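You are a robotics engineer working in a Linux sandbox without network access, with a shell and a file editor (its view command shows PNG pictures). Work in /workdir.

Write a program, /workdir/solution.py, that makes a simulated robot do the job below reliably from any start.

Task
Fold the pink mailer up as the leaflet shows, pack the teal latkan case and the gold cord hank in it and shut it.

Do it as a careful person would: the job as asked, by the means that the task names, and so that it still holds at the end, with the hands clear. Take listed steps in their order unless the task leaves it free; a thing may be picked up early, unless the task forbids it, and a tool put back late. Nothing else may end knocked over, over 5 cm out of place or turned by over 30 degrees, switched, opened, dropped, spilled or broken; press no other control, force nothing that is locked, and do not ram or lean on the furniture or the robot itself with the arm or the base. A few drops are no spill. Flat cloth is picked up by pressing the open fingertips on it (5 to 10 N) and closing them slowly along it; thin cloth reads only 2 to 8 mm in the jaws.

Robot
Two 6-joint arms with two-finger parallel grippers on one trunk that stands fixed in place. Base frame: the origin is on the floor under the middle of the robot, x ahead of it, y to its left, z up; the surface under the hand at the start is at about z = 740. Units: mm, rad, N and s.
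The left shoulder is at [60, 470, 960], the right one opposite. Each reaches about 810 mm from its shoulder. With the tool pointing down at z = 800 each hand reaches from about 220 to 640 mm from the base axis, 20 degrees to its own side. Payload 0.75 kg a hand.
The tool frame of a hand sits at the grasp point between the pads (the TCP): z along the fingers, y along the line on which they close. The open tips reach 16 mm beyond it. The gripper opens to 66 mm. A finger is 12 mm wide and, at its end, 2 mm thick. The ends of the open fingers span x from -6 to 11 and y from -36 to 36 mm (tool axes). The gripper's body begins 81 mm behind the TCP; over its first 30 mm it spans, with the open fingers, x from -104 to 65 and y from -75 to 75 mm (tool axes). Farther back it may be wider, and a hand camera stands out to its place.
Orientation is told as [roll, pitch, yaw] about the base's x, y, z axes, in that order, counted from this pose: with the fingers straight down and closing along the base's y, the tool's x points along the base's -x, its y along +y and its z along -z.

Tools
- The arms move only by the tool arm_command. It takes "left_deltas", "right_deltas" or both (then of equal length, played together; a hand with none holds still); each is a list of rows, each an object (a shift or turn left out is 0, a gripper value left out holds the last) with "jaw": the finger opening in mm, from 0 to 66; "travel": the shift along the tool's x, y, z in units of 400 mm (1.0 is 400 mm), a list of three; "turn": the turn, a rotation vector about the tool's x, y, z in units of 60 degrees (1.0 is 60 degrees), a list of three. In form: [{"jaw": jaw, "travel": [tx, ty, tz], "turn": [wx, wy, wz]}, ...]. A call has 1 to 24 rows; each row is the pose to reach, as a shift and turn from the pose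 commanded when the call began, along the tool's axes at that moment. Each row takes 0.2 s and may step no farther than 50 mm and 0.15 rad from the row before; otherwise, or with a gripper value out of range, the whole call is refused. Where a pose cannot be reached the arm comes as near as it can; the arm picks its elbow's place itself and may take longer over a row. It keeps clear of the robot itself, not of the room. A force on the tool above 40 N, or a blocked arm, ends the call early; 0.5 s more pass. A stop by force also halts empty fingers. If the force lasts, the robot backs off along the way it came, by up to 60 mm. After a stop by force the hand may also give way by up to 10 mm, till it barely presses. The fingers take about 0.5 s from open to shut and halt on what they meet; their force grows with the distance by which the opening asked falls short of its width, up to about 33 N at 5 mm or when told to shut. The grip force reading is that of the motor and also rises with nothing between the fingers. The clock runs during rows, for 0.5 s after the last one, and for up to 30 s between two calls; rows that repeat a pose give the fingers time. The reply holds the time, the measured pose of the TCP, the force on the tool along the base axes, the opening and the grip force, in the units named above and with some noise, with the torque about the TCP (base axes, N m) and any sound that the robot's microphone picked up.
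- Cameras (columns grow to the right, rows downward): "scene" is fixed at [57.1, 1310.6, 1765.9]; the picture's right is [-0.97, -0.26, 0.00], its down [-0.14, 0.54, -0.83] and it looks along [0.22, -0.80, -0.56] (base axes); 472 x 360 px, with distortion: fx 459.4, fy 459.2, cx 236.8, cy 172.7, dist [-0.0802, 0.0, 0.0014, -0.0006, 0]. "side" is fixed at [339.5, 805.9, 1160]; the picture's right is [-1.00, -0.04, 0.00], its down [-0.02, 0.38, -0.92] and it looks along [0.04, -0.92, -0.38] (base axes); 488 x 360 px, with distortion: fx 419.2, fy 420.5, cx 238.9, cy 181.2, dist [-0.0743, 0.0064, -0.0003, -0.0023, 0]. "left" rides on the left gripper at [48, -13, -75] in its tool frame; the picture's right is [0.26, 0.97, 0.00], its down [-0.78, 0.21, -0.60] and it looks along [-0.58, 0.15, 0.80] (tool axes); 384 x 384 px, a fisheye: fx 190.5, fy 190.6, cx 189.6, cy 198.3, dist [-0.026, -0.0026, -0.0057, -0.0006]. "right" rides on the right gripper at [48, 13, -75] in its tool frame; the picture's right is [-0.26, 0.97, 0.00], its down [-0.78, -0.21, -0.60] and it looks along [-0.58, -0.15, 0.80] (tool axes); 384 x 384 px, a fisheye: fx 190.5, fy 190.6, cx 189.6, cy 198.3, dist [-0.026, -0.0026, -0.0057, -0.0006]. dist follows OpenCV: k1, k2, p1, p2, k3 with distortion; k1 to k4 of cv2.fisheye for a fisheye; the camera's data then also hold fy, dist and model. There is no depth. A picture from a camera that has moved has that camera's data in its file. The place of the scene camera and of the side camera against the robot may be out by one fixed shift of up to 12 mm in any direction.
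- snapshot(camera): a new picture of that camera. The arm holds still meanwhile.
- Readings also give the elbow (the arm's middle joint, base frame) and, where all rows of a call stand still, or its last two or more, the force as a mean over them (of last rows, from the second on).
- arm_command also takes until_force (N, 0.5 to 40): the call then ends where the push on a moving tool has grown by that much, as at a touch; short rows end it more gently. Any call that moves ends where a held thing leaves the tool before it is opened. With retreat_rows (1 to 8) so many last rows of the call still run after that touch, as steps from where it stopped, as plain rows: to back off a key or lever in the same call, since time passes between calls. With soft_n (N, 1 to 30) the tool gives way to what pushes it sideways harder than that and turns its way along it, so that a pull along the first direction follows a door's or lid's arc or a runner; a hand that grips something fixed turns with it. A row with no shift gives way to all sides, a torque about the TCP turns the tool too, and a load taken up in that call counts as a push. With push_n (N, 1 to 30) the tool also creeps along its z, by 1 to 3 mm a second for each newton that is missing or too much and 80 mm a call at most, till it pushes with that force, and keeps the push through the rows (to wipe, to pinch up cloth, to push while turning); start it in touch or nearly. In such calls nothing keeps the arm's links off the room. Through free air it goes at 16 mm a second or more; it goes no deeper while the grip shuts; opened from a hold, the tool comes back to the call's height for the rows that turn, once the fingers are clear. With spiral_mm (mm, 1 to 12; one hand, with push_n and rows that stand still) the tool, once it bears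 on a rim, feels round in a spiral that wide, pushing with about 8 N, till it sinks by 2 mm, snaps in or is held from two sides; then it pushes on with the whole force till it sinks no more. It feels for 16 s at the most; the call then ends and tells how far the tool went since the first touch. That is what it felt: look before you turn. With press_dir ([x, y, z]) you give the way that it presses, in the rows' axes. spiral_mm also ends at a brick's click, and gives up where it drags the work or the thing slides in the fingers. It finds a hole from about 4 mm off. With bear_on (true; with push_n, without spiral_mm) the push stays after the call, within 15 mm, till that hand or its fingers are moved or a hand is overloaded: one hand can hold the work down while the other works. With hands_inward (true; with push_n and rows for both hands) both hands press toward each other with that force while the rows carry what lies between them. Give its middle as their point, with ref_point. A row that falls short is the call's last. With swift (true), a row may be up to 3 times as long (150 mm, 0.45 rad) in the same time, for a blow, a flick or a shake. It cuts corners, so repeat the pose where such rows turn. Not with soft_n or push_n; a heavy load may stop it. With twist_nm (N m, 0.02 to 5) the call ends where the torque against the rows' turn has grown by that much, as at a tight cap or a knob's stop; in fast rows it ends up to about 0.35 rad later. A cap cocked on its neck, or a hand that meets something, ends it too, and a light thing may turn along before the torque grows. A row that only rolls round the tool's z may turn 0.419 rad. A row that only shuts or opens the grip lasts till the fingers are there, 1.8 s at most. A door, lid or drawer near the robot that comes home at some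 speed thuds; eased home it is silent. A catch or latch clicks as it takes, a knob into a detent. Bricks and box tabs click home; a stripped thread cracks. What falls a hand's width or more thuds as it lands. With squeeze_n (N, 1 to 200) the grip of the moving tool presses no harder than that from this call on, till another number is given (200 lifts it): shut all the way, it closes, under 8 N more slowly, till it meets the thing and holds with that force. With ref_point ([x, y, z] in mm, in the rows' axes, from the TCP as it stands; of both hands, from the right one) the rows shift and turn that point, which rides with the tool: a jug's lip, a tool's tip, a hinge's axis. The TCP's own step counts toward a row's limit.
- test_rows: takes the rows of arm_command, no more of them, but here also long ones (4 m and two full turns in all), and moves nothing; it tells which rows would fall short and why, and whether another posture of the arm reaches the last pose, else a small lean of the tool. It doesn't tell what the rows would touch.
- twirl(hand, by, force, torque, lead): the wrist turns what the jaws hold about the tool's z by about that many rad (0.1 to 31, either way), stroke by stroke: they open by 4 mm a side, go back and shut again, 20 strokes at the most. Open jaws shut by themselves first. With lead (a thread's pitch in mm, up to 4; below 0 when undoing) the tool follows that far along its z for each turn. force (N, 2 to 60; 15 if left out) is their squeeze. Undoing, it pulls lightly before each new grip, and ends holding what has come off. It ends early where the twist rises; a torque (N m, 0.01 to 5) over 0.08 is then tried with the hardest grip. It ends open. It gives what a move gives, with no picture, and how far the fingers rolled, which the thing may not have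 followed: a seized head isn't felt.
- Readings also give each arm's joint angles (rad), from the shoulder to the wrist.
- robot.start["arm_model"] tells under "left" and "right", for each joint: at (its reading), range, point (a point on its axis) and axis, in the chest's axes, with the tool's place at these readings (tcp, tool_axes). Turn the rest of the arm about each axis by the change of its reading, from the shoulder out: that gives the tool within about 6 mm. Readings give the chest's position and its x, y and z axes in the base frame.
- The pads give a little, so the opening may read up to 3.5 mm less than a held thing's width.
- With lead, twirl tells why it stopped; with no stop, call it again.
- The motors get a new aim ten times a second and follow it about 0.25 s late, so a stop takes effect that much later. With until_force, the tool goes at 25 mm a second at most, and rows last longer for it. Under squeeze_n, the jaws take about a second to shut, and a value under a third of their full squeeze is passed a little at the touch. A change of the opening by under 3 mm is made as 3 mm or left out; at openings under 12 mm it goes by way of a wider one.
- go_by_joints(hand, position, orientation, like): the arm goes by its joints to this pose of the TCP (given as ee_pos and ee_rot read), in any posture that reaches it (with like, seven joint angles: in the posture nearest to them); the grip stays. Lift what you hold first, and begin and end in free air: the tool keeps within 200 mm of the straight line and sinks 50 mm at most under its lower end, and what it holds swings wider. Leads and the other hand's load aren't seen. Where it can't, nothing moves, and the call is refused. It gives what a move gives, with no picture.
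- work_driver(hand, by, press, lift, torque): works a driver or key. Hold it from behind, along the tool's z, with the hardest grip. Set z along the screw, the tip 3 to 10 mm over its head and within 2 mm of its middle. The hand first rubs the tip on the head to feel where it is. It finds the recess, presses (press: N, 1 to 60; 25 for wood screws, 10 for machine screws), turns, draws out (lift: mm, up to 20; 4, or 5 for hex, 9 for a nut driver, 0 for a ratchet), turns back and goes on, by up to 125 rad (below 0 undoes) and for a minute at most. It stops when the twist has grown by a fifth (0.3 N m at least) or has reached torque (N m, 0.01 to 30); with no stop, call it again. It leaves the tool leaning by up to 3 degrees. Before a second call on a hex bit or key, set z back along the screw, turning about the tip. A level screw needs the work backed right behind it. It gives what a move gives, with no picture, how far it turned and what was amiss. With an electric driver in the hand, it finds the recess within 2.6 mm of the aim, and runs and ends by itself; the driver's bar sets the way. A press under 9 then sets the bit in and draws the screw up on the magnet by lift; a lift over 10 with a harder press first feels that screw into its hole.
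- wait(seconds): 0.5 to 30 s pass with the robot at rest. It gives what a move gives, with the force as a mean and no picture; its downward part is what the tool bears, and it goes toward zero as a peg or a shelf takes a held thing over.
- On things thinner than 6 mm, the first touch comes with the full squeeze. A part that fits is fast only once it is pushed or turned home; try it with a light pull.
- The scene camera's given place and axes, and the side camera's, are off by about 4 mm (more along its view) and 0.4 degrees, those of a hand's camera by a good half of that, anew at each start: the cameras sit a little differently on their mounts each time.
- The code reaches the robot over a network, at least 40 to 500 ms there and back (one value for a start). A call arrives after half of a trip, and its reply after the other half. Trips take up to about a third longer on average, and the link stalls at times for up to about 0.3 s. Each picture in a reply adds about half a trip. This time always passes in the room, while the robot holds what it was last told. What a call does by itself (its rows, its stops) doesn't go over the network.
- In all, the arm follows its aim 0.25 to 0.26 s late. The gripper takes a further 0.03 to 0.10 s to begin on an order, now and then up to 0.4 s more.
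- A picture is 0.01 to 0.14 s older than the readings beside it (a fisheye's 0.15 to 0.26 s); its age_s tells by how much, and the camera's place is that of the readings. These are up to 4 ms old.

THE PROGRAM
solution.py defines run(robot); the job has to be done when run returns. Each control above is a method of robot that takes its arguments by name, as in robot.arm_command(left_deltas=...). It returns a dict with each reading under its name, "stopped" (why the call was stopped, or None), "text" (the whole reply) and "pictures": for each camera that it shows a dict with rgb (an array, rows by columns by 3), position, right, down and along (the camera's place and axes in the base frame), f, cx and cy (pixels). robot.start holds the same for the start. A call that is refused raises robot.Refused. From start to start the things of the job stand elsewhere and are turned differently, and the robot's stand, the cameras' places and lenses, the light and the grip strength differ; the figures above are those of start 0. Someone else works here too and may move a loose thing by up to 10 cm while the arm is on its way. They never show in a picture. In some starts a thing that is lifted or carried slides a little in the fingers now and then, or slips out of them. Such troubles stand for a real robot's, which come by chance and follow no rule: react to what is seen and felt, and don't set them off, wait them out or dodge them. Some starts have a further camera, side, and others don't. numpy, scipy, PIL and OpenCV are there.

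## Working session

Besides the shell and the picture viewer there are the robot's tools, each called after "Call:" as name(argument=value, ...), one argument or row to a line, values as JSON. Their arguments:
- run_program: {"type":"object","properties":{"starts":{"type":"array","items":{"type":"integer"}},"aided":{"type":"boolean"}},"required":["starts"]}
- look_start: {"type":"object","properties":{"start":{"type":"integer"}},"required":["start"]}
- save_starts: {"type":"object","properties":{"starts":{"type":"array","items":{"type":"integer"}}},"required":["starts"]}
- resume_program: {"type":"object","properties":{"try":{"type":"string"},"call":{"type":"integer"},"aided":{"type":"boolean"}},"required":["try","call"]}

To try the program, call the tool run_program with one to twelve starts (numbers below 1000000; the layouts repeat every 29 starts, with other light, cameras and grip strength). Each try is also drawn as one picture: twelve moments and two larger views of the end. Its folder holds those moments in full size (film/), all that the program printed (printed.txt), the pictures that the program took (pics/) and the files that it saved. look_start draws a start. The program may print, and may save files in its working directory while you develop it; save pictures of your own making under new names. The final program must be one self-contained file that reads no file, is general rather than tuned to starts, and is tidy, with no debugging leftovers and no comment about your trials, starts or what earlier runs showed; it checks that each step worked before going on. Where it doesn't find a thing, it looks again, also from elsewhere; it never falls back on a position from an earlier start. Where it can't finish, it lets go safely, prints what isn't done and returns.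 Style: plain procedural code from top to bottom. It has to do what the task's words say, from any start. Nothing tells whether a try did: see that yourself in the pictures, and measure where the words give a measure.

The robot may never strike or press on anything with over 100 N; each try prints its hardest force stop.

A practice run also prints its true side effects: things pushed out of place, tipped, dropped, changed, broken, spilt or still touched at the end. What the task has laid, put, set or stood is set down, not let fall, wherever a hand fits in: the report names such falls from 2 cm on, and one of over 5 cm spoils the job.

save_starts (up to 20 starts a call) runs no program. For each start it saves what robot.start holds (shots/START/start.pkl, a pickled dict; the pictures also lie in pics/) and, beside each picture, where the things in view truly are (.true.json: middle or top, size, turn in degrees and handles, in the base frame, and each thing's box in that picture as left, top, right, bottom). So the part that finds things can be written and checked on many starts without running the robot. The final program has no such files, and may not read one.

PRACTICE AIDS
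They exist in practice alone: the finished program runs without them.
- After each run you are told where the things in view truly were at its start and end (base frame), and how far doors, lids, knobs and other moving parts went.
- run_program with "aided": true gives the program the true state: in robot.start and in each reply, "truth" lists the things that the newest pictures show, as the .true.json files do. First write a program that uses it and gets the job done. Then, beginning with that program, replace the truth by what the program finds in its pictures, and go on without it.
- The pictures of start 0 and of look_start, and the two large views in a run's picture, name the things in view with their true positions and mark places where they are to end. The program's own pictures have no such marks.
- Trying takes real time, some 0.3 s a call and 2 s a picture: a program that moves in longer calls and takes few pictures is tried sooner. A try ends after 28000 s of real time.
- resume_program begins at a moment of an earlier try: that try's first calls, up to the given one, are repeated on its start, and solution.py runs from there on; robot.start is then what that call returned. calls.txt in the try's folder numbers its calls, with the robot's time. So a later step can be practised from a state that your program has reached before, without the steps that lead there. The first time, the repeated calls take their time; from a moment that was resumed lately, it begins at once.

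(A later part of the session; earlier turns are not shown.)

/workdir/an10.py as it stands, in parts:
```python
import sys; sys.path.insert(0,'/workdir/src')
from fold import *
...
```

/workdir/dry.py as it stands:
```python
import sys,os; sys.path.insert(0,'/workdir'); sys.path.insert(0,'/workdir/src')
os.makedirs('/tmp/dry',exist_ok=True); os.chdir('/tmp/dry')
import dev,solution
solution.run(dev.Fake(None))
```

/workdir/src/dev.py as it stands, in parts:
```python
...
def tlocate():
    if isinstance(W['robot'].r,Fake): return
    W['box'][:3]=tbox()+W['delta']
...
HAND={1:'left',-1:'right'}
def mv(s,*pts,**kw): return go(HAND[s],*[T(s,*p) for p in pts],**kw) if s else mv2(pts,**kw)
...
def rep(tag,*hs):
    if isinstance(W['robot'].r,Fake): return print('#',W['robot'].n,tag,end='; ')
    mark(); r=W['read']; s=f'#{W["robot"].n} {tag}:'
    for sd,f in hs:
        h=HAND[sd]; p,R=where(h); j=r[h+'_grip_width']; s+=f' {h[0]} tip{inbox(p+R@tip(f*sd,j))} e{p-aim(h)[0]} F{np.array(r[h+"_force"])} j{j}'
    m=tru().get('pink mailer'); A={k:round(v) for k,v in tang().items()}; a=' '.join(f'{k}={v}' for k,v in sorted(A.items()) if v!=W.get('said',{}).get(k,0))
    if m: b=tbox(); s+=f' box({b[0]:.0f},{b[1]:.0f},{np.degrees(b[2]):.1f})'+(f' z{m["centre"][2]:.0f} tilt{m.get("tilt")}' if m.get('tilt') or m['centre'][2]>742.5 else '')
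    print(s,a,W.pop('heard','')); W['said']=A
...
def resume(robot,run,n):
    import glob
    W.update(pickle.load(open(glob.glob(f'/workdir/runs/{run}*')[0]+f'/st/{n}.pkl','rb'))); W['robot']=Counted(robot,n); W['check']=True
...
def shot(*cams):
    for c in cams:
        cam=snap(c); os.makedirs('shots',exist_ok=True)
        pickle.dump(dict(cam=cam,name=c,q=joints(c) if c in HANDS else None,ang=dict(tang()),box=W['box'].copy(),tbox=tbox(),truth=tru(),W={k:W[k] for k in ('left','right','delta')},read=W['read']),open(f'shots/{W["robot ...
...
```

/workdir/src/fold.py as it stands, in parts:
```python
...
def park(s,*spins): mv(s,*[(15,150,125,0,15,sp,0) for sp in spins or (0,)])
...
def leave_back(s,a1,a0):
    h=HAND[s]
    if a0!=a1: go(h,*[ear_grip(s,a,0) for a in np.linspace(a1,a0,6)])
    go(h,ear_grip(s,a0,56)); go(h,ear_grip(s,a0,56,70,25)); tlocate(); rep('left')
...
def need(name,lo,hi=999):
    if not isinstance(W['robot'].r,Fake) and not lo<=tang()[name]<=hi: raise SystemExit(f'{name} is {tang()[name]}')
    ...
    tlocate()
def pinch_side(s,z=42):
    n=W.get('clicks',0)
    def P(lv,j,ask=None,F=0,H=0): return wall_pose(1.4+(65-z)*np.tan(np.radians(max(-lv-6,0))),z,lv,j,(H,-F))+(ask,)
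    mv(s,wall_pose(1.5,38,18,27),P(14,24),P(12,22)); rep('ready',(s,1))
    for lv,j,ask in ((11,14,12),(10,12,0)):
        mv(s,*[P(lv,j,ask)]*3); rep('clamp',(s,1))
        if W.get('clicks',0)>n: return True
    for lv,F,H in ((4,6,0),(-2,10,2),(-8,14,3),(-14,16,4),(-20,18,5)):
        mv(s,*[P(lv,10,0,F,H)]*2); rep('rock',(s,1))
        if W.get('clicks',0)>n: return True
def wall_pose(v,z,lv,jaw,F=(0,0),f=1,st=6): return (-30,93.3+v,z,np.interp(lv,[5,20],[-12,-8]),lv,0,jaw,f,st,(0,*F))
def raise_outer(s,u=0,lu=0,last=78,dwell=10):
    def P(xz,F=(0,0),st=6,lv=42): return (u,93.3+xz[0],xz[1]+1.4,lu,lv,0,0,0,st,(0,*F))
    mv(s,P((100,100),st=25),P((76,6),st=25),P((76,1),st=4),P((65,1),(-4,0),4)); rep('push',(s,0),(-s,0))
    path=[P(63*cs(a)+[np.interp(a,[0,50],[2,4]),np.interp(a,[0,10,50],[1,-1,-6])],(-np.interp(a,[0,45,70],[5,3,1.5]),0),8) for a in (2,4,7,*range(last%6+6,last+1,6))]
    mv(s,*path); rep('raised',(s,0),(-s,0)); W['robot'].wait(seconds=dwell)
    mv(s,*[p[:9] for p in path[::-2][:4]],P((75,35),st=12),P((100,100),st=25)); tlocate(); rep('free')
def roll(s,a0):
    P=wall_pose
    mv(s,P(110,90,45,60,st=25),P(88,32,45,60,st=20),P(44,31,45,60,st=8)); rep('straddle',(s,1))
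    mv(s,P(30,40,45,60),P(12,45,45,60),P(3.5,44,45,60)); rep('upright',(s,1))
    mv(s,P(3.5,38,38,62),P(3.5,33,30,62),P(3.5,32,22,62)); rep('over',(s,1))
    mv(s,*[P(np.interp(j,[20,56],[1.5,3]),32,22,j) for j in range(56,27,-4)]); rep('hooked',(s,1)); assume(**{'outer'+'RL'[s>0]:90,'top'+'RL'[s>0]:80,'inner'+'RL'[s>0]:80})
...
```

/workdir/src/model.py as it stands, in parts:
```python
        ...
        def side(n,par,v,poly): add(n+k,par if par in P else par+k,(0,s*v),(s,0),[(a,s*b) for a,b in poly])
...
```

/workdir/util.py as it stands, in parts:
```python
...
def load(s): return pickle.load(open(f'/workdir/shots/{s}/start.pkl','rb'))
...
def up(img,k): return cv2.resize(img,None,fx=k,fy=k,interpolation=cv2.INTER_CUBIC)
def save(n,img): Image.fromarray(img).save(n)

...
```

Call:
resume_program(
  try="076_start18",
  call=125,
  aided=true,
)

```text
start 18: the program ran to its end; ended at 456 s after 10 calls; force stops 0; side effects: order box right back ear is still touched; order box left side is still touched; picture: runs/078_start18/film.png
truly, at the start (base frame, mm): pink mailer middle [314.0, 49.0, 741.0], turned -91.0 degrees; teal latkan case middle [396.0, 345.0, 749.0], turned 25.0 degrees; pink mailer inside top [318.0, 49.0, 743.0], turned -91.0 degrees; gold cord hank middle [410.0, -287.0, 748.0], turned -156.0 degrees; pink mailer left back ear middle [404.0, 162.0, 741.0], turned to 0.0 degrees (shut 90.0, open 0.0); pink mailer left outer wall middle [317.0, 174.0, 741.0], turned to -0.0 degrees (shut 90.0, open 0.0); pink mailer left wall top middle [318.0, 209.0, 741.0], turned to 0.0 degrees (shut 90.0, open 0.0); pink mailer left inner wall middle [319.0, 243.0, 741.0], turned to 0.0 degrees (shut 90.0, open 0.0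); pink mailer left lid wing middle [492.0, 150.0, 741.0], turned to 0.0 degrees (shut 90.0, open 0.0); pink mailer back wall middle [402.0, 47.0, 741.0], turned to -0.0 degrees (shut 90.0, open 0.0); pink mailer left front ear middle [231.0, 166.0, 741.0], turned to -0.0 degrees (shut 90.0, open 0.0); pink mailer lid middle [489.0, 45.0, 741.0], turned to -0.0 degrees (shut 90.0, open 0.0); pink mailer right outer wall middle [311.0, -76.0, 741.0], turned to -0.0 degrees (shut 90.0, open 0.0); pink mailer right wall top middle [310.0, -111.0, 741.0], turned to 0.0 degrees (shut 90.0, open 0.0); pink mailer right front ear middle [225.0, -64.0, 741.0], turned to -0.0 degrees (shut 90.0, open 0.0); pink mailer right inner wall middle [309.0, -145.0, 741.0], turned to 0.0 degrees (shut 90.0, open 0.0)
truly, at the end (base frame, mm): pink mailer middle [367.0, -1.0, 741.0], turned -94.0 degrees; teal latkan case middle [396.0, 345.0, 749.0], turned 25.0 degrees; pink mailer inside top [371.0, -2.0, 743.0], turned -94.0 degrees; gold cord hank middle [410.0, -287.0, 748.0], turned -156.0 degrees; pink mailer right back ear middle [391.0, -99.0, 771.0], turned to 76.9 degrees (shut 90.0, open 0.0); pink mailer left front ear middle [338.0, 91.0, 774.0], turned to 89.7 degrees (shut 90.0, open 0.0); pink mailer left inner wall middle [373.0, 85.0, 775.0], turned to 100.8 degrees (shut 90.0, open 0.0); pink mailer left outer wall middle [374.0, 92.0, 773.0], turned to 90.1 degrees (shut 90.0, open 0.0); pink mailer left wall top middle [373.0, 88.0, 805.0], turned to 78.4 degrees (shut 90.0, open 0.0); pink mailer right outer wall middle [358.0, -126.0, 742.0], turned to 0.6 degrees (shut 90.0, open 0.0); pink mailer left back ear middle [404.0, 86.0, 771.0], turned to 89.7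 degrees (shut 90.0, open 0.0); pink mailer right front ear middle [325.0, -90.0, 774.0], turned to 86.8 degrees (shut 90.0, open 0.0); pink mailer right wall top middle [355.0, -160.0, 744.0], turned to 32.2 degrees (shut 90.0, open 0.0); pink mailer right inner wall middle [354.0, -177.0, 773.0], turned to 29.8 degrees (shut 90.0, open 0.0); pink mailer front wall middle [307.0, 3.0, 772.0], turned to 83.3 degrees (shut 90.0, open 0.0); pink mailer right lid wing middle [414.0, -110.0, 860.0], turned to 0.1 degrees (shut 90.0, open 0.0)
truly, parts that move: pink mailer left back ear turns from 90 (shut) to 0 (open) degrees: 0 at the start, 0 to 89.9 on the way, 89.7 at the end; pink mailer left outer wall turns from 90 (shut) to 0 (open) degrees: -0 at the start, -0 to 90.4 on the way, 90.1 at the end; pink mailer left wall top turns from 90 (shut) to 0 (open) degrees: 0 at the start, 0 to 78.4 on the way, 78.4 at the end; pink mailer left inner wall turns from 90 (shut) to 0 (open) degrees: 0 at the start, 0 to 111.5 on the way, 100.8 at the end; pink mailer left lid wing turns from 90 (shut) to 0 (open) degrees: 0 at the start, 0 to 0 on the way, 0 at the end; pink mailer back wall turns from 90 (shut) to 0 (open) degrees: -0 at the start, -0 to -0 on the way, -0 at the end; pink mailer left front ear turns from 90 (shut) to 0 (open) degrees: -0 at the start, -0 to 90 on the way, 89.7 at the end; pink mailer lid turns from 90 (shut) to 0 (open) degrees: -0 at the start, -0 to -0 on the way, -0 at the end
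#126 (-5, 10, 9.5, 0): l tip[-23.1  96.1  22.6] e[-1.9  1.6 -2.4] F[ 0.9 -3.4  0.4] j9.6 box(368,-3,-4.0) bearL=90 fearL=90 innerL=111 topL=69 
6.6 69.4
STOPPED stopped in row 3 (left hand): the held thing left the tool; the comman
#128 (5, 10, 9.5, 0): l tip[-23.   95.7  21.2] e[-1.8  1.  -3.8] F[ 1.1 -3.8  0.2] j9.9 box(368,-3,-4.0) bearR=77 innerL=107 topL=73 
2.5 73.2
#129 (6, 10, 0, 2): l tip[-23.   95.5  21. ] e[-1.8  1.3 -4. ] F[ 3.  -5.8 -0.3] j8.7 box(368,-3,-4.0)  
28.5 73.2
#130 (0, 10, 0, 6): l tip[-22.4  96.6  21.3] e[-1.2  2.5 -3.7] F[-2.6  3.6  5. ] j8.4 box(367,-2,-4.0) innerL=104 topL=76 
27.6 75.8
#131 (-7, 10, 0, 8): l tip[-22.5  97.6  22.6] e[-1.2  3.1 -2.4] F[-6.3 14.1 14.1] j9.3 box(367,-2,-4.0) z742 tilt1 innerL=102 outerR=1 topL=78 
29.7 78.3
#132 (-5, 10, 9.5, 0): l tip[-20.9  98.5  19.4] e[ 0.4  3.4 -5.6] F[ 1.8 -5.9  0.1] j10.2 box(367,-1,-4.0) front=83 
3.3 78.4
#133 (-5, 13, 13): l tip[-19.8  98.6  21.2] e[ 1.4  3.5 -3.8] F[-2.5  4.7 -0.7] j13.2 box(367,-1,-4.0) innerL=101 
0.4 78.4
#134 (-5, 20, 20): l tip[-19.7  97.7  24. ] e[ 1.7  2.3 -1.1] F[-1.8  7.3  2.1] j20.7 box(367,-1,-4.0)  
1.4 78.4
#135 (-5, 30, 30): l tip[-21.2  97.9  23.2] e[ 0.1  2.7 -2. ] F[-2.7  7.4  2.9] j30.3 box(367,-1,-4.0)  
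2.1 78.4
```

```bash
cd /workdir
grep -n "hooked\|over:" runs/071*/printed.txt | cut -c1-250
cat > solution.py <<'E'
import sys; sys.path.insert(0,'/workdir/src')
from fold import *
def run(robot):
    resume(robot,'071',117); W['check']=False; s=1; tlocate()
    def P(u,v,z,lu,lv,j,ask=None,F=0): return (u,93.3+v,z,lu,lv,0,j,1,6,(0,0,-F),ask)
    mv(s,P(-36,1.5,32,-9,22,32),P(-34,1.5,32,-13,12,32)); rep('back',(s,1))
    mv(s,P(-26,1.5,29,-18,4,33),P(-20,1.5,26,-20,-4,34)); rep('deep',(s,1))
    for lv,j,ask in ((-5,28,24),(-6,22,14),(-6,16,0),(-6,11,0),(-5,10,9.5),(5,10,9.5),(5,10,0),(-6,10,0),(-3,10,9.5),(-3,30,30)):
        mv(s,*[P(-20,1.5,26,-20,lv,j,ask,2)]*3); rep(f'{lv,ask}',(s,1)); print(W['read']['left_finger_force'])
E
```

```text
23:#116 over: l tip[-30.   96.8  31.8] e[ 0.1 -0.3  0.1] F[-1.8  3.9  1. ] j63.0 box(367,1,-4.0) bearR=77 innerL=9 outerL=87 topL=95 
26:#117 hooked: l tip[-30.1  95.   31.3] e[-0.2 -0.4 -0.5] F[ 2.3 -4.4 -0.5] j25.2 box(366,0,-3.0) bearR=78 fearL=90 innerL=54 outerL=90 topL=99 
```

Call:
resume_program(
  try="071_start18",
  call=117,
  aided=true,
)

```text
start 18: the program ran to its end; ended at 454 s after 12 calls; force stops 0; side effects: order box right back ear is still touched; order box left side is still touched; picture: runs/079_start18/film.png
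truly, at the start (base frame, mm): pink mailer middle [314.0, 49.0, 741.0], turned -91.0 degrees; teal latkan case middle [396.0, 345.0, 749.0], turned 25.0 degrees; pink mailer inside top [318.0, 49.0, 743.0], turned -91.0 degrees; gold cord hank middle [410.0, -287.0, 748.0], turned -156.0 degrees; pink mailer left back ear middle [404.0, 162.0, 741.0], turned to 0.0 degrees (shut 90.0, open 0.0); pink mailer left outer wall middle [317.0, 174.0, 741.0], turned to -0.0 degrees (shut 90.0, open 0.0); pink mailer left wall top middle [318.0, 209.0, 741.0], turned to 0.0 degrees (shut 90.0, open 0.0); pink mailer left inner wall middle [319.0, 243.0, 741.0], turned to 0.0 degrees (shut 90.0, open 0.0); pink mailer left lid wing middle [492.0, 150.0, 741.0], turned to 0.0 degrees (shut 90.0, open 0.0); pink mailer back wall middle [402.0, 47.0, 741.0], turned to -0.0 degrees (shut 90.0, open 0.0); pink mailer left front ear middle [231.0, 166.0, 741.0], turned to -0.0 degrees (shut 90.0, open 0.0); pink mailer lid middle [489.0, 45.0, 741.0], turned to -0.0 degrees (shut 90.0, open 0.0); pink mailer right outer wall middle [311.0, -76.0, 741.0], turned to -0.0 degrees (shut 90.0, open 0.0); pink mailer right wall top middle [310.0, -111.0, 741.0], turned to 0.0 degrees (shut 90.0, open 0.0); pink mailer right front ear middle [225.0, -64.0, 741.0], turned to -0.0 degrees (shut 90.0, open 0.0); pink mailer right inner wall middle [309.0, -145.0, 741.0], turned to 0.0 degrees (shut 90.0, open 0.0)
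truly, at the end (base frame, mm): pink mailer middle [366.0, 1.0, 741.0], turned -94.0 degrees; teal latkan case middle [396.0, 345.0, 749.0], turned 25.0 degrees; pink mailer inside top [370.0, 1.0, 743.0], turned -94.0 degrees; gold cord hank middle [410.0, -287.0, 748.0], turned -156.0 degrees; pink mailer right back ear middle [391.0, -97.0, 771.0], turned to 76.7 degrees (shut 90.0, open 0.0); pink mailer left front ear middle [340.0, 93.0, 773.0], turned to 89.5 degrees (shut 90.0, open 0.0); pink mailer left inner wall middle [372.0, 87.0, 775.0], turned to 99.0 degrees (shut 90.0, open 0.0); pink mailer left outer wall middle [373.0, 94.0, 773.0], turned to 89.7 degrees (shut 90.0, open 0.0); pink mailer left wall top middle [373.0, 91.0, 805.0], turned to 80.2 degrees (shut 90.0, open 0.0); pink mailer right outer wall middle [358.0, -124.0, 742.0], turned to 0.9 degrees (shut 90.0, open 0.0); pink mailer left back ear middle [403.0, 89.0, 771.0], turned to 89.8 degrees (shut 90.0, open 0.0); pink mailer right front ear middle [328.0, -88.0, 773.0], turned to 87.0 degrees (shut 90.0, open 0.0); pink mailer right wall top middle [355.0, -156.0, 746.0], turned to 69.9 degrees (shut 90.0, open 0.0); pink mailer right inner wall middle [355.0, -166.0, 779.0], turned to 3.0 degrees (shut 90.0, open 0.0); pink mailer front wall middle [309.0, 5.0, 773.0], turned to 87.9 degrees (shut 90.0, open 0.0); pink mailer right lid wing middle [414.0, -108.0, 860.0], turned to 0.1 degrees (shut 90.0, open 0.0)
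truly, parts that move: pink mailer left back ear turns from 90 (shut) to 0 (open) degrees: 0 at the start, 0 to 93.4 on the way, 89.8 at the end; pink mailer left outer wall turns from 90 (shut) to 0 (open) degrees: -0 at the start, -0 to 90.4 on the way, 89.7 at the end; pink mailer left wall top turns from 90 (shut) to 0 (open) degrees: 0 at the start, 0 to 98.9 on the way, 80.2 at the end; pink mailer left inner wall turns from 90 (shut) to 0 (open) degrees: 0 at the start, 0 to 110.4 on the way, 99 at the end; pink mailer left lid wing turns from 90 (shut) to 0 (open) degrees: 0 at the start, 0 to 0 on the way, 0 at the end; pink mailer back wall turns from 90 (shut) to 0 (open) degrees: -0 at the start, -0 to -0 on the way, -0 at the end; pink mailer left front ear turns from 90 (shut) to 0 (open) degrees: -0 at the start, -0 to 90 on the way, 89.5 at the end; pink mailer lid turns from 90 (shut) to 0 (open) degrees: -0 at the start, -0 to -0 on the way, -0 at the end
#118 back: l tip[-34.6  96.6  31.9] e[-0.5  1.7 -0.1] F[-4.2  5.9  3.3] j32.1 box(366,0,-3.0) bearR=78 fearL=90 innerL=42 outerL=90 topL=98 
#119 deep: l tip[-22.8  97.1  26.2] e[-2.6  3.   0.2] F[-5.6  8.4  3.9] j32.7 box(367,0,-4.0) innerL=53 topL=99 
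#120 (-5, 24): l tip[-21.2  94.7  26.1] e[-1.1  1.1  0.2] F[-4.5  7.6  5.8] j25.5 box(367,-1,-3.0) innerL=61 topL=98 
9.1
#121 (-6, 14): l tip[-21.9  93.7  27.1] e[-1.9 -2.1  1. ] F[-3.5  5.9  4. ] j24.3 box(367,-1,-3.0) innerL=65 topL=95 
27.3
#122 (-6, 0): l tip[-21.4  95.2  26.1] e[-1.3 -1.2  0.1] F[ 1.2 -4.   0.6] j19.8 box(367,-1,-3.0) bearL=92 innerL=85 topL=81 
25.7
#123 (-6, 0): l tip[-20.9  94.9  25.5] e[-0.8  1.2 -0.3] F[ 0.  -3.4  3.7] j9.0 box(367,-2,-3.0) bearL=90 innerL=110 topL=70 
29.6
#124 (-5, 9.5): l tip[-21.3  96.1  23.1] e[-1.2  1.5 -2.9] F[ 0.9 -4.1 -1.1] j9.6 box(367,0,-4.0) bearR=77 topL=69 
1.1
#125 (5, 9.5): l tip[-22.9  95.8  21. ] e[-2.7  1.1 -5. ] F[ 3.2 -6.2 -0.1] j9.9 box(367,0,-4.0) bearR=78 topL=70 
1.6
#126 (5, 0): l tip[-22.2  94.9  21.4] e[-2.   0.8 -4.7] F[ 3.6 -6.7 -0.7] j8.7 box(366,0,-4.0)  
26.1
#127 (-6, 0): l tip[-20.5  97.1  24.4] e[-0.3  2.7 -1.6] F[-4.9  9.7  4.8] j9.0 box(367,1,-4.0) z743 tilt1 bearR=77 innerL=103 outerR=1 topL=77 
27.6
#128 (-3, 9.5): l tip[-22.3  99.5  18.9] e[-1.9  3.1 -7.1] F[ 1.5 -4.2 -2.4] j13.2 box(367,1,-4.0) bearR=76 front=83 innerL=100 topL=79 
0.1
#129 (-3, 30): l tip[-20.8  97.3  22.9] e[-0.4  2.1 -3.2] F[-3.2  6.3  2.2] j30.6 box(366,1,-4.0) bearR=77 front=88 innerL=99 topL=80  [129: heard: click, click]
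0.8
```

```bash
cd /workdir
python3 - <<'E'
import re
s=open('/workdir/src/fold.py').read()
a=s.index('def pinch_side'); b=s.index('def wall_pose')
s=s[:a]+'''def deep(lv,j,ask=None,F=0,z=26,u=-20,lu=-20): return (u,94.8,z,lu,lv,0,j,1,6,(0,0,-F),ask)
def width(s): return W['read'][HAND[s]+'_grip_width']
def pinch_side(s):
    mv(s,deep(22,32,z=32,u=-36,lu=-9),deep(12,32,z=32,u=-34,lu=-13),deep(4,33,z=29,u=-26,lu=-18),deep(-4,34)); rep('deep',(s,1))
    mv(s,*[deep(-5,28,24,2,24)]*2,*[deep(-6,23,14,2,24)]*2)
    for i in range(5):
        mv(s,*[deep(-6,max(width(s)-4,10),0,2,24)]*4); rep('toggle',(s,1))
        if width(s)<11: break
    mv(s,*[deep(-5,10,0,0)]*2)
def ratchet(s,n=1):
    for i in range(n):
        mv(s,*[deep(-4,10,9.5,0,28)]*3,deep(5,10,9.5,0,28)); mv(s,*[deep(5,10,0,0,28)]*4,*[deep(-6,10,0,4,27)]*2); rep('stroke',(s,1))
'''+s[b:]
open('/workdir/src/fold.py','w').write(s)
E
cat > solution.py <<'E'
import sys; sys.path.insert(0,'/workdir/src')
from fold import *
def run(robot):
    resume(robot,'079',127); tlocate()
    mv(1,*[deep(-4,10,9.5,0,28)]*3,deep(3,10,9.5,0,28)); mv(1,*[deep(3,10,0,0,28)]*4,deep(3,10,0,8,28)); rep('holding',(1,1))
    leave_back(-1,91,91); park(-1,-179,-90,0); rep('parked',(1,1))
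    raise_outer(-1); need('outerR',30); roll(-1,44); pinch_side(-1); ratchet(-1,2)
    mv(-1,*[deep(-3,10,9.5,0,28)]*3,deep(3,30,30,0,28)); rep('open',(-1,1))
    ratchet(1); mv(1,*[deep(-3,10,9.5,0,28)]*3,deep(3,30,30,0,28)); rep('open',(1,1))
    mv(0,deep(5,30,30,0,60,-32),(-40,110,130,-15,10,0,30)); rep('up'); shot('side','scene')
E
python3 dry.py 2>&1 | grep -E "near|Error"
```

```text
   near at #129 of 6 rows: {'l fing-topL': (-1, 5)}
   near at #140 of 6 rows: {'r q4': (0.26, 2), 'r d405-wingR': (-3, 2)}
   near at #141 of 8 rows: {'r d405-wingR': (-3, 2)}
   near at #142 of 8 rows: {'r d405-wingR': (0, 0)}
   near at #143 of 4 rows: {'r fing-outerR': (-1, 0), 'r fing-topR': (-4, 2)}
   near at #144 of 5 rows: {'r fing-topR': (-4, 0)}
   near at #145 of 2 rows: {'r fing-outerR': (-3, 1)}
   near at #147 of 7 rows: {'r fing-topR': (-1, 0), 'r fing-outerR': (-2, 6)}
   near at #149 of 7 rows: {'r fing-topR': (-1, 0), 'r fing-outerR': (-2, 6)}
   near at #152 of 7 rows: {'l fing-topL': (-1, 0), 'l fing-outerL': (-2, 6)}
```

Call:
resume_program(
  try="079_start18",
  call=127,
  aided=true,
)

```text
start 18: the program ran to its end; ended at 536 s after 31 calls; force stops 0; side effects: none; picture: runs/080_start18/film.png
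truly, at the start (base frame, mm): pink mailer middle [314.0, 49.0, 741.0], turned -91.0 degrees; teal latkan case middle [396.0, 345.0, 749.0], turned 25.0 degrees; pink mailer inside top [318.0, 49.0, 743.0], turned -91.0 degrees; gold cord hank middle [410.0, -287.0, 748.0], turned -156.0 degrees; pink mailer left back ear middle [404.0, 162.0, 741.0], turned to 0.0 degrees (shut 90.0, open 0.0); pink mailer left outer wall middle [317.0, 174.0, 741.0], turned to -0.0 degrees (shut 90.0, open 0.0); pink mailer left wall top middle [318.0, 209.0, 741.0], turned to 0.0 degrees (shut 90.0, open 0.0); pink mailer left inner wall middle [319.0, 243.0, 741.0], turned to 0.0 degrees (shut 90.0, open 0.0); pink mailer left lid wing middle [492.0, 150.0, 741.0], turned to 0.0 degrees (shut 90.0, open 0.0); pink mailer back wall middle [402.0, 47.0, 741.0], turned to -0.0 degrees (shut 90.0, open 0.0); pink mailer left front ear middle [231.0, 166.0, 741.0], turned to -0.0 degrees (shut 90.0, open 0.0); pink mailer lid middle [489.0, 45.0, 741.0], turned to -0.0 degrees (shut 90.0, open 0.0); pink mailer right outer wall middle [311.0, -76.0, 741.0], turned to -0.0 degrees (shut 90.0, open 0.0); pink mailer right wall top middle [310.0, -111.0, 741.0], turned to 0.0 degrees (shut 90.0, open 0.0); pink mailer right front ear middle [225.0, -64.0, 741.0], turned to -0.0 degrees (shut 90.0, open 0.0); pink mailer right inner wall middle [309.0, -145.0, 741.0], turned to 0.0 degrees (shut 90.0, open 0.0)
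truly, at the end (base frame, mm): pink mailer middle [364.0, 6.0, 741.0], turned -94.0 degrees; teal latkan case middle [396.0, 345.0, 749.0], turned 25.0 degrees; pink mailer inside top [368.0, 6.0, 743.0], turned -94.0 degrees; gold cord hank middle [410.0, -287.0, 748.0], turned -156.0 degrees; pink mailer left wall top middle [370.0, 96.0, 804.0], turned to 91.1 degrees (shut 90.0, open 0.0); pink mailer right wall top middle [358.0, -84.0, 805.0], turned to 87.4 degrees (shut 90.0, open 0.0); pink mailer left lid wing middle [429.0, 107.0, 860.0], turned to -0.9 degrees (shut 90.0, open 0.0); pink mailer right lid wing middle [414.0, -103.0, 860.0], turned to 0.1 degrees (shut 90.0, open 0.0); pink mailer left front ear middle [338.0, 98.0, 772.0], turned to 89.5 degrees (shut 90.0, open 0.0); pink mailer right front ear middle [327.0, -82.0, 772.0], turned to 89.5 degrees (shut 90.0, open 0.0); pink mailer left outer wall middle [370.0, 99.0, 773.0], turned to 89.6 degrees (shut 90.0, open 0.0); pink mailer left inner wall middle [370.0, 93.0, 773.0], turned to 89.3 degrees (shut 90.0, open 0.0); pink mailer right outer wall middle [358.0, -88.0, 773.0], turned to 89.6 degrees (shut 90.0, open 0.0); pink mailer right inner wall middle [359.0, -80.0, 774.0], turned to 91.9 degrees (shut 90.0, open 0.0); pink mailer right back ear middle [390.0, -86.0, 772.0], turned to 89.5 degrees (shut 90.0, open 0.0); pink mailer lid middle [421.0, 2.0, 859.0], turned to -0.7 degrees (shut 90.0, open 0.0)
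truly, parts that move: pink mailer left back ear turns from 90 (shut) to 0 (open) degrees: 0 at the start, 0 to 93.4 on the way, 89.9 at the end; pink mailer left outer wall turns from 90 (shut) to 0 (open) degrees: -0 at the start, -0 to 90.4 on the way, 89.6 at the end; pink mailer left wall top turns from 90 (shut) to 0 (open) degrees: 0 at the start, 0 to 98.9 on the way, 91.1 at the end; pink mailer left inner wall turns from 90 (shut) to 0 (open) degrees: 0 at the start, 0 to 110.4 on the way, 89.3 at the end; pink mailer left lid wing turns from 90 (shut) to 0 (open) degrees: 0 at the start, -1 to 0 on the way, -0.9 at the end; pink mailer back wall turns from 90 (shut) to 0 (open) degrees: -0 at the start, -0 to 91 on the way, 90 at the end; pink mailer left front ear turns from 90 (shut) to 0 (open) degrees: -0 at the start, -0 to 90 on the way, 89.5 at the end; pink mailer lid turns from 90 (shut) to 0 (open) degrees: -0 at the start, -0.7 to -0 on the way, -0.7 at the end
,5,-4.1) back=90 fearR=88 innerR=-1 outerR=33 topL=84 topR=71 
#138 straddle: r tip[ -28.6 -136.9   31.5] e[1.3 0.1 0.4] F[-3.  -3.4  2.9] j59.7 box(366,5,-4.0) z742 tilt1 fearR=86 innerL=96 innerR=7 outerR=53 topR=94 
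#139 upright: r tip[-28.8 -97.8  43.7] e[ 1.  -0.9 -0.5] F[-1.8 -5.7  3.2] j59.7 box(366,5,-4.0) z742 tilt1 bearR=89 fearR=89 innerR=4 outerR=82 topR=73 

   near at #140 of 6 rows: {'r q4': (0.24, 2), 'r d405-wingR': (-3, 2)}
#140 over: r tip[-30.7 -96.7  33. ] e[-0.7  0.6  1.1] F[-2.5 -5.   3.6] j63.0 box(366,5,-4.0) innerR=19 topR=89 

   near at #141 of 8 rows: {'r d405-wingR': (-3, 0)}
#141 hooked: r tip[-29.9 -92.3  33.9] e[0.3 2.7 2. ] F[ 3.2  7.7 -1. ] j28.2 box(366,5,-4.0) fearR=90 innerR=42 outerR=89 topR=98 

   near at #142 of 8 rows: {'hands rail': (11, 7), 'r d405-wingR': (0, 0), 'r fing-outerR': (0, 7)}
#142 deep: r tip[-22.5 -93.3  26.8] e[-2.4  1.1  0.9] F[-4.1 -5.9  4.3] j33.0 box(366,5,-4.0) fearR=89 innerR=53 

   near at #143 of 4 rows: {'r fing-outerR': (-4, 2)}

   near at #144 of 4 rows: {'r fing-topR': (-4, 0)}
#144 toggle: r tip[-21.8 -91.6  26.6] e[-1.6  4.   2.7] F[3.1 5.6 2.2] j21.9 box(367,6,-4.0) bearR=90 fearR=90 innerL=95 innerR=73 topL=85 topR=91 

   near at #145 of 4 rows: {'r fing-topR': (-4, 0)}
#145 toggle: r tip[-21.5 -91.   26.6] e[-1.2  3.7  2.8] F[0.9 4.3 3.9] j18.3 box(367,6,-4.0) innerR=90 outerR=90 topR=78 

   near at #146 of 4 rows: {'r fing-topR': (-4, 0)}
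#146 toggle: r tip[-20.9 -89.8  26. ] e[-0.9  2.2  2.4] F[0.3 3.4 0.5] j9.0 box(368,7,-4.0) innerR=108 topR=72 

   near at #147 of 2 rows: {'r fing-outerR': (-3, 1)}

   near at #149 of 7 rows: {'r fing-outerR': (-2, 6)}
#149 stroke: r tip[-23.2 -93.1  24.1] e[-3.   1.3 -2.7] F[-3.8 -5.9  4.6] j9.0 box(365,4,-5.0) z742 tilt1 front=89 innerL=94 innerR=96 topL=87 topR=85  [148: heard: click, click]

   near at #151 of 7 rows: {'r fing-topR': (0, 2), 'r fing-outerR': (-2, 6)}
#151 stroke: r tip[-22.1 -93.8  27.2] e[-1.8  0.3  0.4] F[-2.1 -8.4  7.5] j8.4 box(363,2,-5.0) z745 tilt2 innerL=92 innerR=94 topL=88 topR=87 
#152 open: r tip[-20.3 -97.4  24. ] e[-0.4 -2.1 -4.1] F[ 1.9  5.  -2.1] j30.6 box(362,2,-5.2) z743 tilt1 innerL=91 innerR=92 topL=89 

   near at #154 of 7 rows: {'l fing-outerL': (-2, 6)}
#154 stroke: l tip[-21.   94.9  24.1] e[-0.9  0.6 -2.8] F[-1.7  5.6  4.3] j9.0 box(365,5,-4.0) innerL=90 topL=91 
#155 open: l tip[-21.   97.6  23.2] e[-0.6  2.7 -4.8] F[ 2.6 -3.9 -1.7] j30.0 box(364,6,-3.7) innerL=89 
#156 up: box(364,6,-4.0)
```

```bash
cd /workdir
grep -v near runs/080*/printed.txt | grep . | head -12 | cut -c1-250; cat > pair.py <<'E'
import sys,glob
from util import *
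run=glob.glob(f'/workdir/runs/{sys.argv[1]}*')[0]; fs=sorted(glob.glob(run+'/pics/*.png'))[-int(sys.argv[2]):]; k=float(sys.argv[3]) if len(sys.argv)>3 else 1.5
ims=[]
for f in fs:
    a=np.array(Image.open(f).convert('RGB')); a=(255*(a/255.)**.75).astype(np.uint8); c=np.zeros((384,384,3),np.uint8); x=max(0,(a.shape[1]-384)//2); a=a[:384,x:x+384]; c[:a.shape[0],:a.shape[1]]=a; ims.append(up(c,k))
save('v/m.png',np.hstack(ims))
E
python3 pair.py 080 2 1.7
```

```text
#129 holding: l tip[-22.7  96.   22.3] e[-2.4  2.1 -5.8] F[ 0.6 -4.1  9.1] j8.4 box(366,2,-4.0) bearR=76 front=88 innerL=100 outerR=1 topL=81  [128: heard: click, click]
#131 left: box(364,2,-5.0) z743 tilt1 bearR=83 innerL=98 topL=82 
#133 parked: l tip[-21.1  95.7  22. ] e[-2.2  2.9 -6.1] F[-0.1 -1.7 11.8] j8.4 box(364,2,-5.0) z744 tilt1 back=91 topL=83 
#134 push: r tip[   0.7 -155.1    4.4] e[0.8 3.1 1.9] F[-2.7 -1.6  1.6] j0.0 l tip[-21.1  91.5  22.2] e[-2.2  2.9 -6.1] F[ 0.6 -2.1 12.8] j8.4 box(364,2,-5.0) z744 tilt1  
#135 raised: r tip[   0.8 -109.9   58.9] e[0.8 0.4 1.9] F[-3.1 -6.4  7. ] j0.0 l tip[-21.1  93.6  21.5] e[-2.   4.9 -6.7] F[ 0.7 -0.3 13. ] j8.4 box(366,4,-4.0) bearR=88 innerL=97 innerR=-5 outerR=61 topR=111 
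#137 free: box(366,5,-4.1) back=90 fearR=88 innerR=-1 outerR=33 topL=84 topR=71 
#138 straddle: r tip[ -28.6 -136.9   31.5] e[1.3 0.1 0.4] F[-3.  -3.4  2.9] j59.7 box(366,5,-4.0) z742 tilt1 fearR=86 innerL=96 innerR=7 outerR=53 topR=94 
#139 upright: r tip[-28.8 -97.8  43.7] e[ 1.  -0.9 -0.5] F[-1.8 -5.7  3.2] j59.7 box(366,5,-4.0) z742 tilt1 bearR=89 fearR=89 innerR=4 outerR=82 topR=73 
#140 over: r tip[-30.7 -96.7  33. ] e[-0.7  0.6  1.1] F[-2.5 -5.   3.6] j63.0 box(366,5,-4.0) innerR=19 topR=89 
#141 hooked: r tip[-29.9 -92.3  33.9] e[0.3 2.7 2. ] F[ 3.2  7.7 -1. ] j28.2 box(366,5,-4.0) fearR=90 innerR=42 outerR=89 topR=98 
#142 deep: r tip[-22.5 -93.3  26.8] e[-2.4  1.1  0.9] F[-4.1 -5.9  4.3] j33.0 box(366,5,-4.0) fearR=89 innerR=53 
#144 toggle: r tip[-21.8 -91.6  26.6] e[-1.6  4.   2.7] F[3.1 5.6 2.2] j21.9 box(367,6,-4.0) bearR=90 fearR=90 innerL=95 innerR=73 topL=85 topR=91 
```

View /workdir/v/m.png

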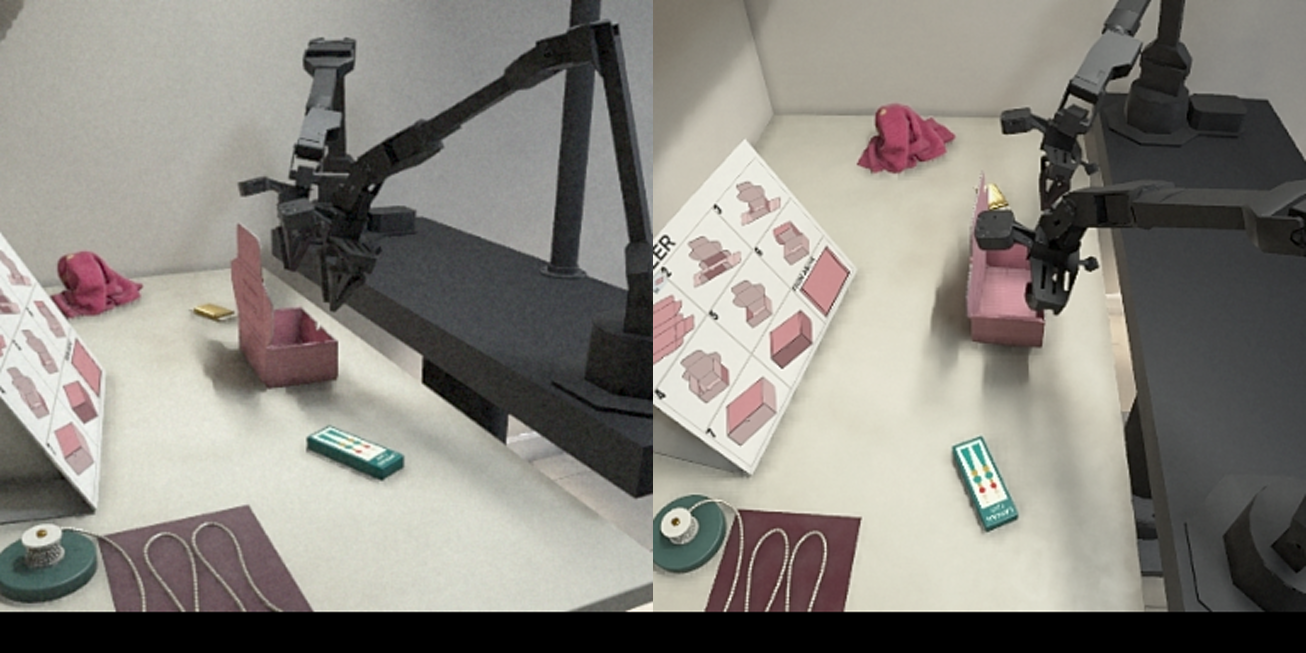

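```bash
cd /workdir
python3 -c "
import json
for t in json.load(open('shots/18/pics/000_scene.true.json')) if 0 else []: pass
import pickle,glob
s=pickle.load(open('runs/080_start18/shots/158.pkl','rb')) if glob.glob('runs/080_start18/shots/158.pkl') else pickle.load(open(sorted(glob.glob('runs/080_start18/shots/*'))[-1],'rb'))
for k,v in s['truth'].items():
    if 'wall' not in k and 'ear' not in k: print(k,v)
print(s['W']['delta'],s['box'])
"; cat src/calib.py src/kin.py
```

```text
pink mailer {'name': 'pink mailer', 'centre': [364.0, 6.0, 741.0], 'size': [186.0, 113.0, 3.0], 'yaw': -94.0, 'tilt': 0, 'foot_top_z': [740.0, 743.0]}
teal latkan case {'name': 'teal latkan case', 'centre': [396.0, 345.0, 749.0], 'size': [46.0, 125.0, 18.0], 'yaw': 25.0, 'tilt': 0, 'foot_top_z': [740.0, 758.0]}
pink mailer inside {'name': 'pink mailer inside', 'top': [368.0, 6.0, 743.0], 'size': [142.0, 86.0], 'yaw': -94.0}
gold cord hank {'name': 'gold cord hank', 'centre': [410.0, -287.0, 748.0], 'size': [46.0, 100.0, 15.0], 'yaw': -156.0, 'tilt': 0, 'foot_top_z': [740.0, 755.0]}
pink mailer left lid wing {'name': 'pink mailer left lid wing', 'centre': [429.0, 107.0, 860.0], 'handles': [[431.0, 130.0, 871.0]], 'moves': 'turns', 'axis': [0.01, 0.0, 1.0], 'pivot': [427.0, 84.0, 858.0], 'now': -0.9, 'shut_open': [90.0, 0.0]}
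pink mailer right lid wing {'name': 'pink mailer right lid wing', 'centre': [414.0, -103.0, 860.0], 'handles': [[413.0, -126.0, 871.0]], 'moves': 'turns', 'axis': [-0.01, 0.0, -1.0], 'pivot': [416.0, -80.0, 858.0], 'now': 0.1, 'shut_open': [90.0, 0.0]}
[-7.74711534  2.55275567  0.01038444] [ 3.58752885e+02  7.30275567e+00 -6.20045706e-02  7.43184066e+02]
from motion import *
from model import *
from scipy.optimize import least_squares
def finger_edges(jaw):
    X=[];T=[]
    for sg in (1,-1):
        for a,b,t0,t1,n,o in (((-1.5,0,17),(-25.7,6.8,-49),.06,.9,14,1),((8,0,17),(-1.5,0,17),.3,.7,4,1),((8,2.4,17),(17.45,21.7,-29),.1,.6,10,-1)):
            a,b=[(np.array(p)+[0,jaw/2,0])*[1,sg,1] for p in (a,b)]
            for t in np.linspace(t0,t1,n): X.append(a+(b-a)*t);T.append((b-a)/np.linalg.norm(b-a)*sg*o)
    return np.array(X),np.array(T)
def fit_mount(h,cams,jaws):
    a=W[h]; c0,Rc=a['given']; x=np.zeros(6)
    for Wd in (12,8,5,3,3):
        f=lambda x,cam,X:lens(cam,(X-c0-x[:3])@rv(x[3:]/200)@Rc); obs=[]
        for cam,j in zip(cams,jaws):
            X,T=finger_edges(j); p=f(x,cam,X); t=f(x,cam,X+T)-p; n=np.c_[t[:,1],-t[:,0]]; n/=np.linalg.norm(n,axis=1,keepdims=True)
            im=cv2.GaussianBlur(cam['rgb'].max(2).astype(np.float32),(0,0),.6); s=np.arange(-Wd-1,Wd+1.01,.25); b=samp(im,p[:,None]+s[:,None]*n[:,None])
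            g=(b[:,:-8]-b[:,8:])*(b[:,8:]<80); u=g.max(1)>35
            obs.append((cam,X[u],n[u],((p*n).sum(1)-Wd+g.argmax(1)*.25)[u]))
        r=least_squares(lambda x:np.concatenate([((f(x,cam,X)*n).sum(1)-tg)/.5 for cam,X,n,tg in obs]+[x/[2,2,2,.6,.6,.6]]),x,loss='soft_l1'); x=r.x
    a['mount']=(c0+x[:3],rv(x[3:]/200).T@Rc); return x
def eye(h,q,off=None):
    p,R=fk(W[h],q+(W[h]['off'] if off is None else off)); c,Rc=W[h]['mount']; return p+R@c,R@Rc
def boxframe(b): return np.array([b[0],b[1],b[3]]),rv([0,0,b[2]])
def flat_edges(cam,c,R,Wd):
    im=cv2.GaussianBlur(cam['rgb'].astype(np.float32),(0,0),.7)
    pk=(im[...,0]*.6+im[...,2]*.4-im[...,1]); br=im.max(2); X=OX+[0,0,HALF]
    f=lambda X:lens(cam,(X-c)@R)
    p=f(X); t=f(X+np.cross(ON,[0,0,1]))-p; n=np.c_[t[:,1],-t[:,0]]; n/=np.linalg.norm(n,axis=1,keepdims=True)
    n*=np.sign(((f(X+ON)-p)*n).sum(1))[:,None]
    s=np.arange(-Wd-3,Wd+3.01,.5); Q=p[:,None]+s[:,None]*n[:,None]; a=samp(pk,Q); b=samp(br,Q)
    g=((a[:,:-4]-a[:,4:])/(b[:,:-4]+b[:,4:]+1)*2)[:,4:-4]*((np.minimum(b[:,:-12],b[:,12:])>55)&(b[:,12:]>.6*b[:,:-12]))
    i=np.clip(g.argmax(1),1,g.shape[1]-2); r=np.arange(len(i)); g0,g1,g2=g[r,i-1],g[r,i],g[r,i+1]
    d=-Wd+.5*(i+np.clip(.5*(g0-g2)/np.minimum(g0-2*g1+g2,-1e-6),-1,1)); u=(g1>.06)&(g0>0)&(g2>0)
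    return X[u],n[u],((p*n).sum(1)+d)[u]
def bundle(views,b):
    x=np.r_[np.zeros(12),b[0],b[1],b[2]*200,741.3,np.zeros(6)]
    def cp(x,h,q):
        k=HANDS.index(h); c,R=eye(h,q,x[6*k:6*k+6]/200); B,RB=boxframe(x[12:16]/[1,1,200,1]); c=c+R@x[16+3*k:19+3*k]; return RB.T@(c-B),RB.T@R
    x0=x.copy(); sig=np.r_[[6]*12,30,30,30,2,[1]*6]
    for Wd in (24,16,10,6,4,3):
        obs=[flat_edges(cam,*cp(x,h,q),Wd) for h,q,cam in views]
        def res(x):
            o=[]
            for (h,q,cam),(X,n,tg) in zip(views,obs): c,R=cp(x,h,q); o.append((lens(cam,(X-c)@R)*n).sum(1)-tg)
            return np.concatenate(o)
        for it in range(3):
            e=res(x); J=np.array([res(x+v)-e for v in np.eye(len(x))*.05]).T/.05; w=1/(1+(e/(Wd/5))**2)/(Wd/2)**2
            x=x-np.linalg.solve(J.T@(J*w[:,None])+np.diag(sig**-2.),J.T@(w*e)+(x-x0)/sig**2)
    for k,h in enumerate(HANDS): W[h]['off']=x[6*k:6*k+6]/200
    W['box']=x[12:16]/[1,1,200,1]
    print('bundle',np.degrees(x[:12]/200).round(2),x[12:].round(1),np.median(np.abs(e)).round(2),len(e))
def calibrate(b):
    views=[]
    for h in HANDS:
        a=W[h]; c,Rc=campose(W['robot'].start['pictures'][h]); p,R=fk(a,a['at']); a['given']=(R.T@(c-p),R.T@Rc)
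    for x,y,z,e in ((330,130,900,(-10,10,0)),(380,120,850,(-15,15,-40)),(300,130,860,(-5,-10,30)),(360,130,830,(0,0,-50))):
        both(*[[([x,b[1]*.5+s*y,z],deg(s*e[0],e[1],s*e[2]),66)] for s in (1,-1)])
        for h in HANDS: views.append((h,joints(h),snap(h)))
    for h in HANDS: print(h,'mount',fit_mount(h,[v[2] for v in views if v[0]==h],[66]*4).round(1))
    bundle(views,b)
import numpy as np
from scipy.spatial.transform import Rotation as Rot
R0=np.diag([-1.,1,-1])
def rv(w): return Rot.from_rotvec(w).as_matrix()
def eul(e): return Rot.from_euler('xyz',e).as_matrix()@R0
def pose(r,h): return np.array(r[h+'_ee_pos']), eul(r[h+'_ee_rot'])
J6=[0,1,3,4,5,6]
def mkarm(start,h):
    m=start['arm_model'][h]; c=np.array([0,0,960.])
    ax=np.array(m['axis'])[J6]; ax/=np.linalg.norm(ax,axis=1,keepdims=True)
    return dict(at=np.array(m['at'])[J6],pt=np.array(m['point'])[J6]+c,ax=ax,tcp=np.array(m['tcp'])+c,R=Rot.from_matrix(np.array(m['tool_axes']).T).as_matrix(),rng=np.array(m['range'])[J6])
def fk(a,q,jac=False):
    R=np.eye(3); t=np.zeros(3); A=[];P=[]
    for j in range(6):
        A.append(R@a['ax'][j]); P.append(R@a['pt'][j]+t)
        Q=rv(a['ax'][j]*(q[j]-a['at'][j])); t=t+R@(a['pt'][j]-Q@a['pt'][j]); R=R@Q
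    p=R@a['tcp']+t
    if not jac: return p,R@a['R']
    A=np.array(A); return p,R@a['R'],np.vstack([np.cross(A,p-np.array(P)).T,A.T])
def ik(a,p,R,q):
    q=np.array(q,float)
    for i in range(50):
        p1,R1,J=fk(a,q,True); e=np.r_[(p-p1)/300,Rot.from_matrix(R@R1.T).as_rotvec()]; J[:3]/=300
        if np.abs(e).max()<1e-6: break
        d=np.linalg.solve(J.T@J+1e-5*np.eye(6),J.T@e); q+=d*min(1,0.3/np.abs(d).max())
    return q,np.abs(e).max()
```

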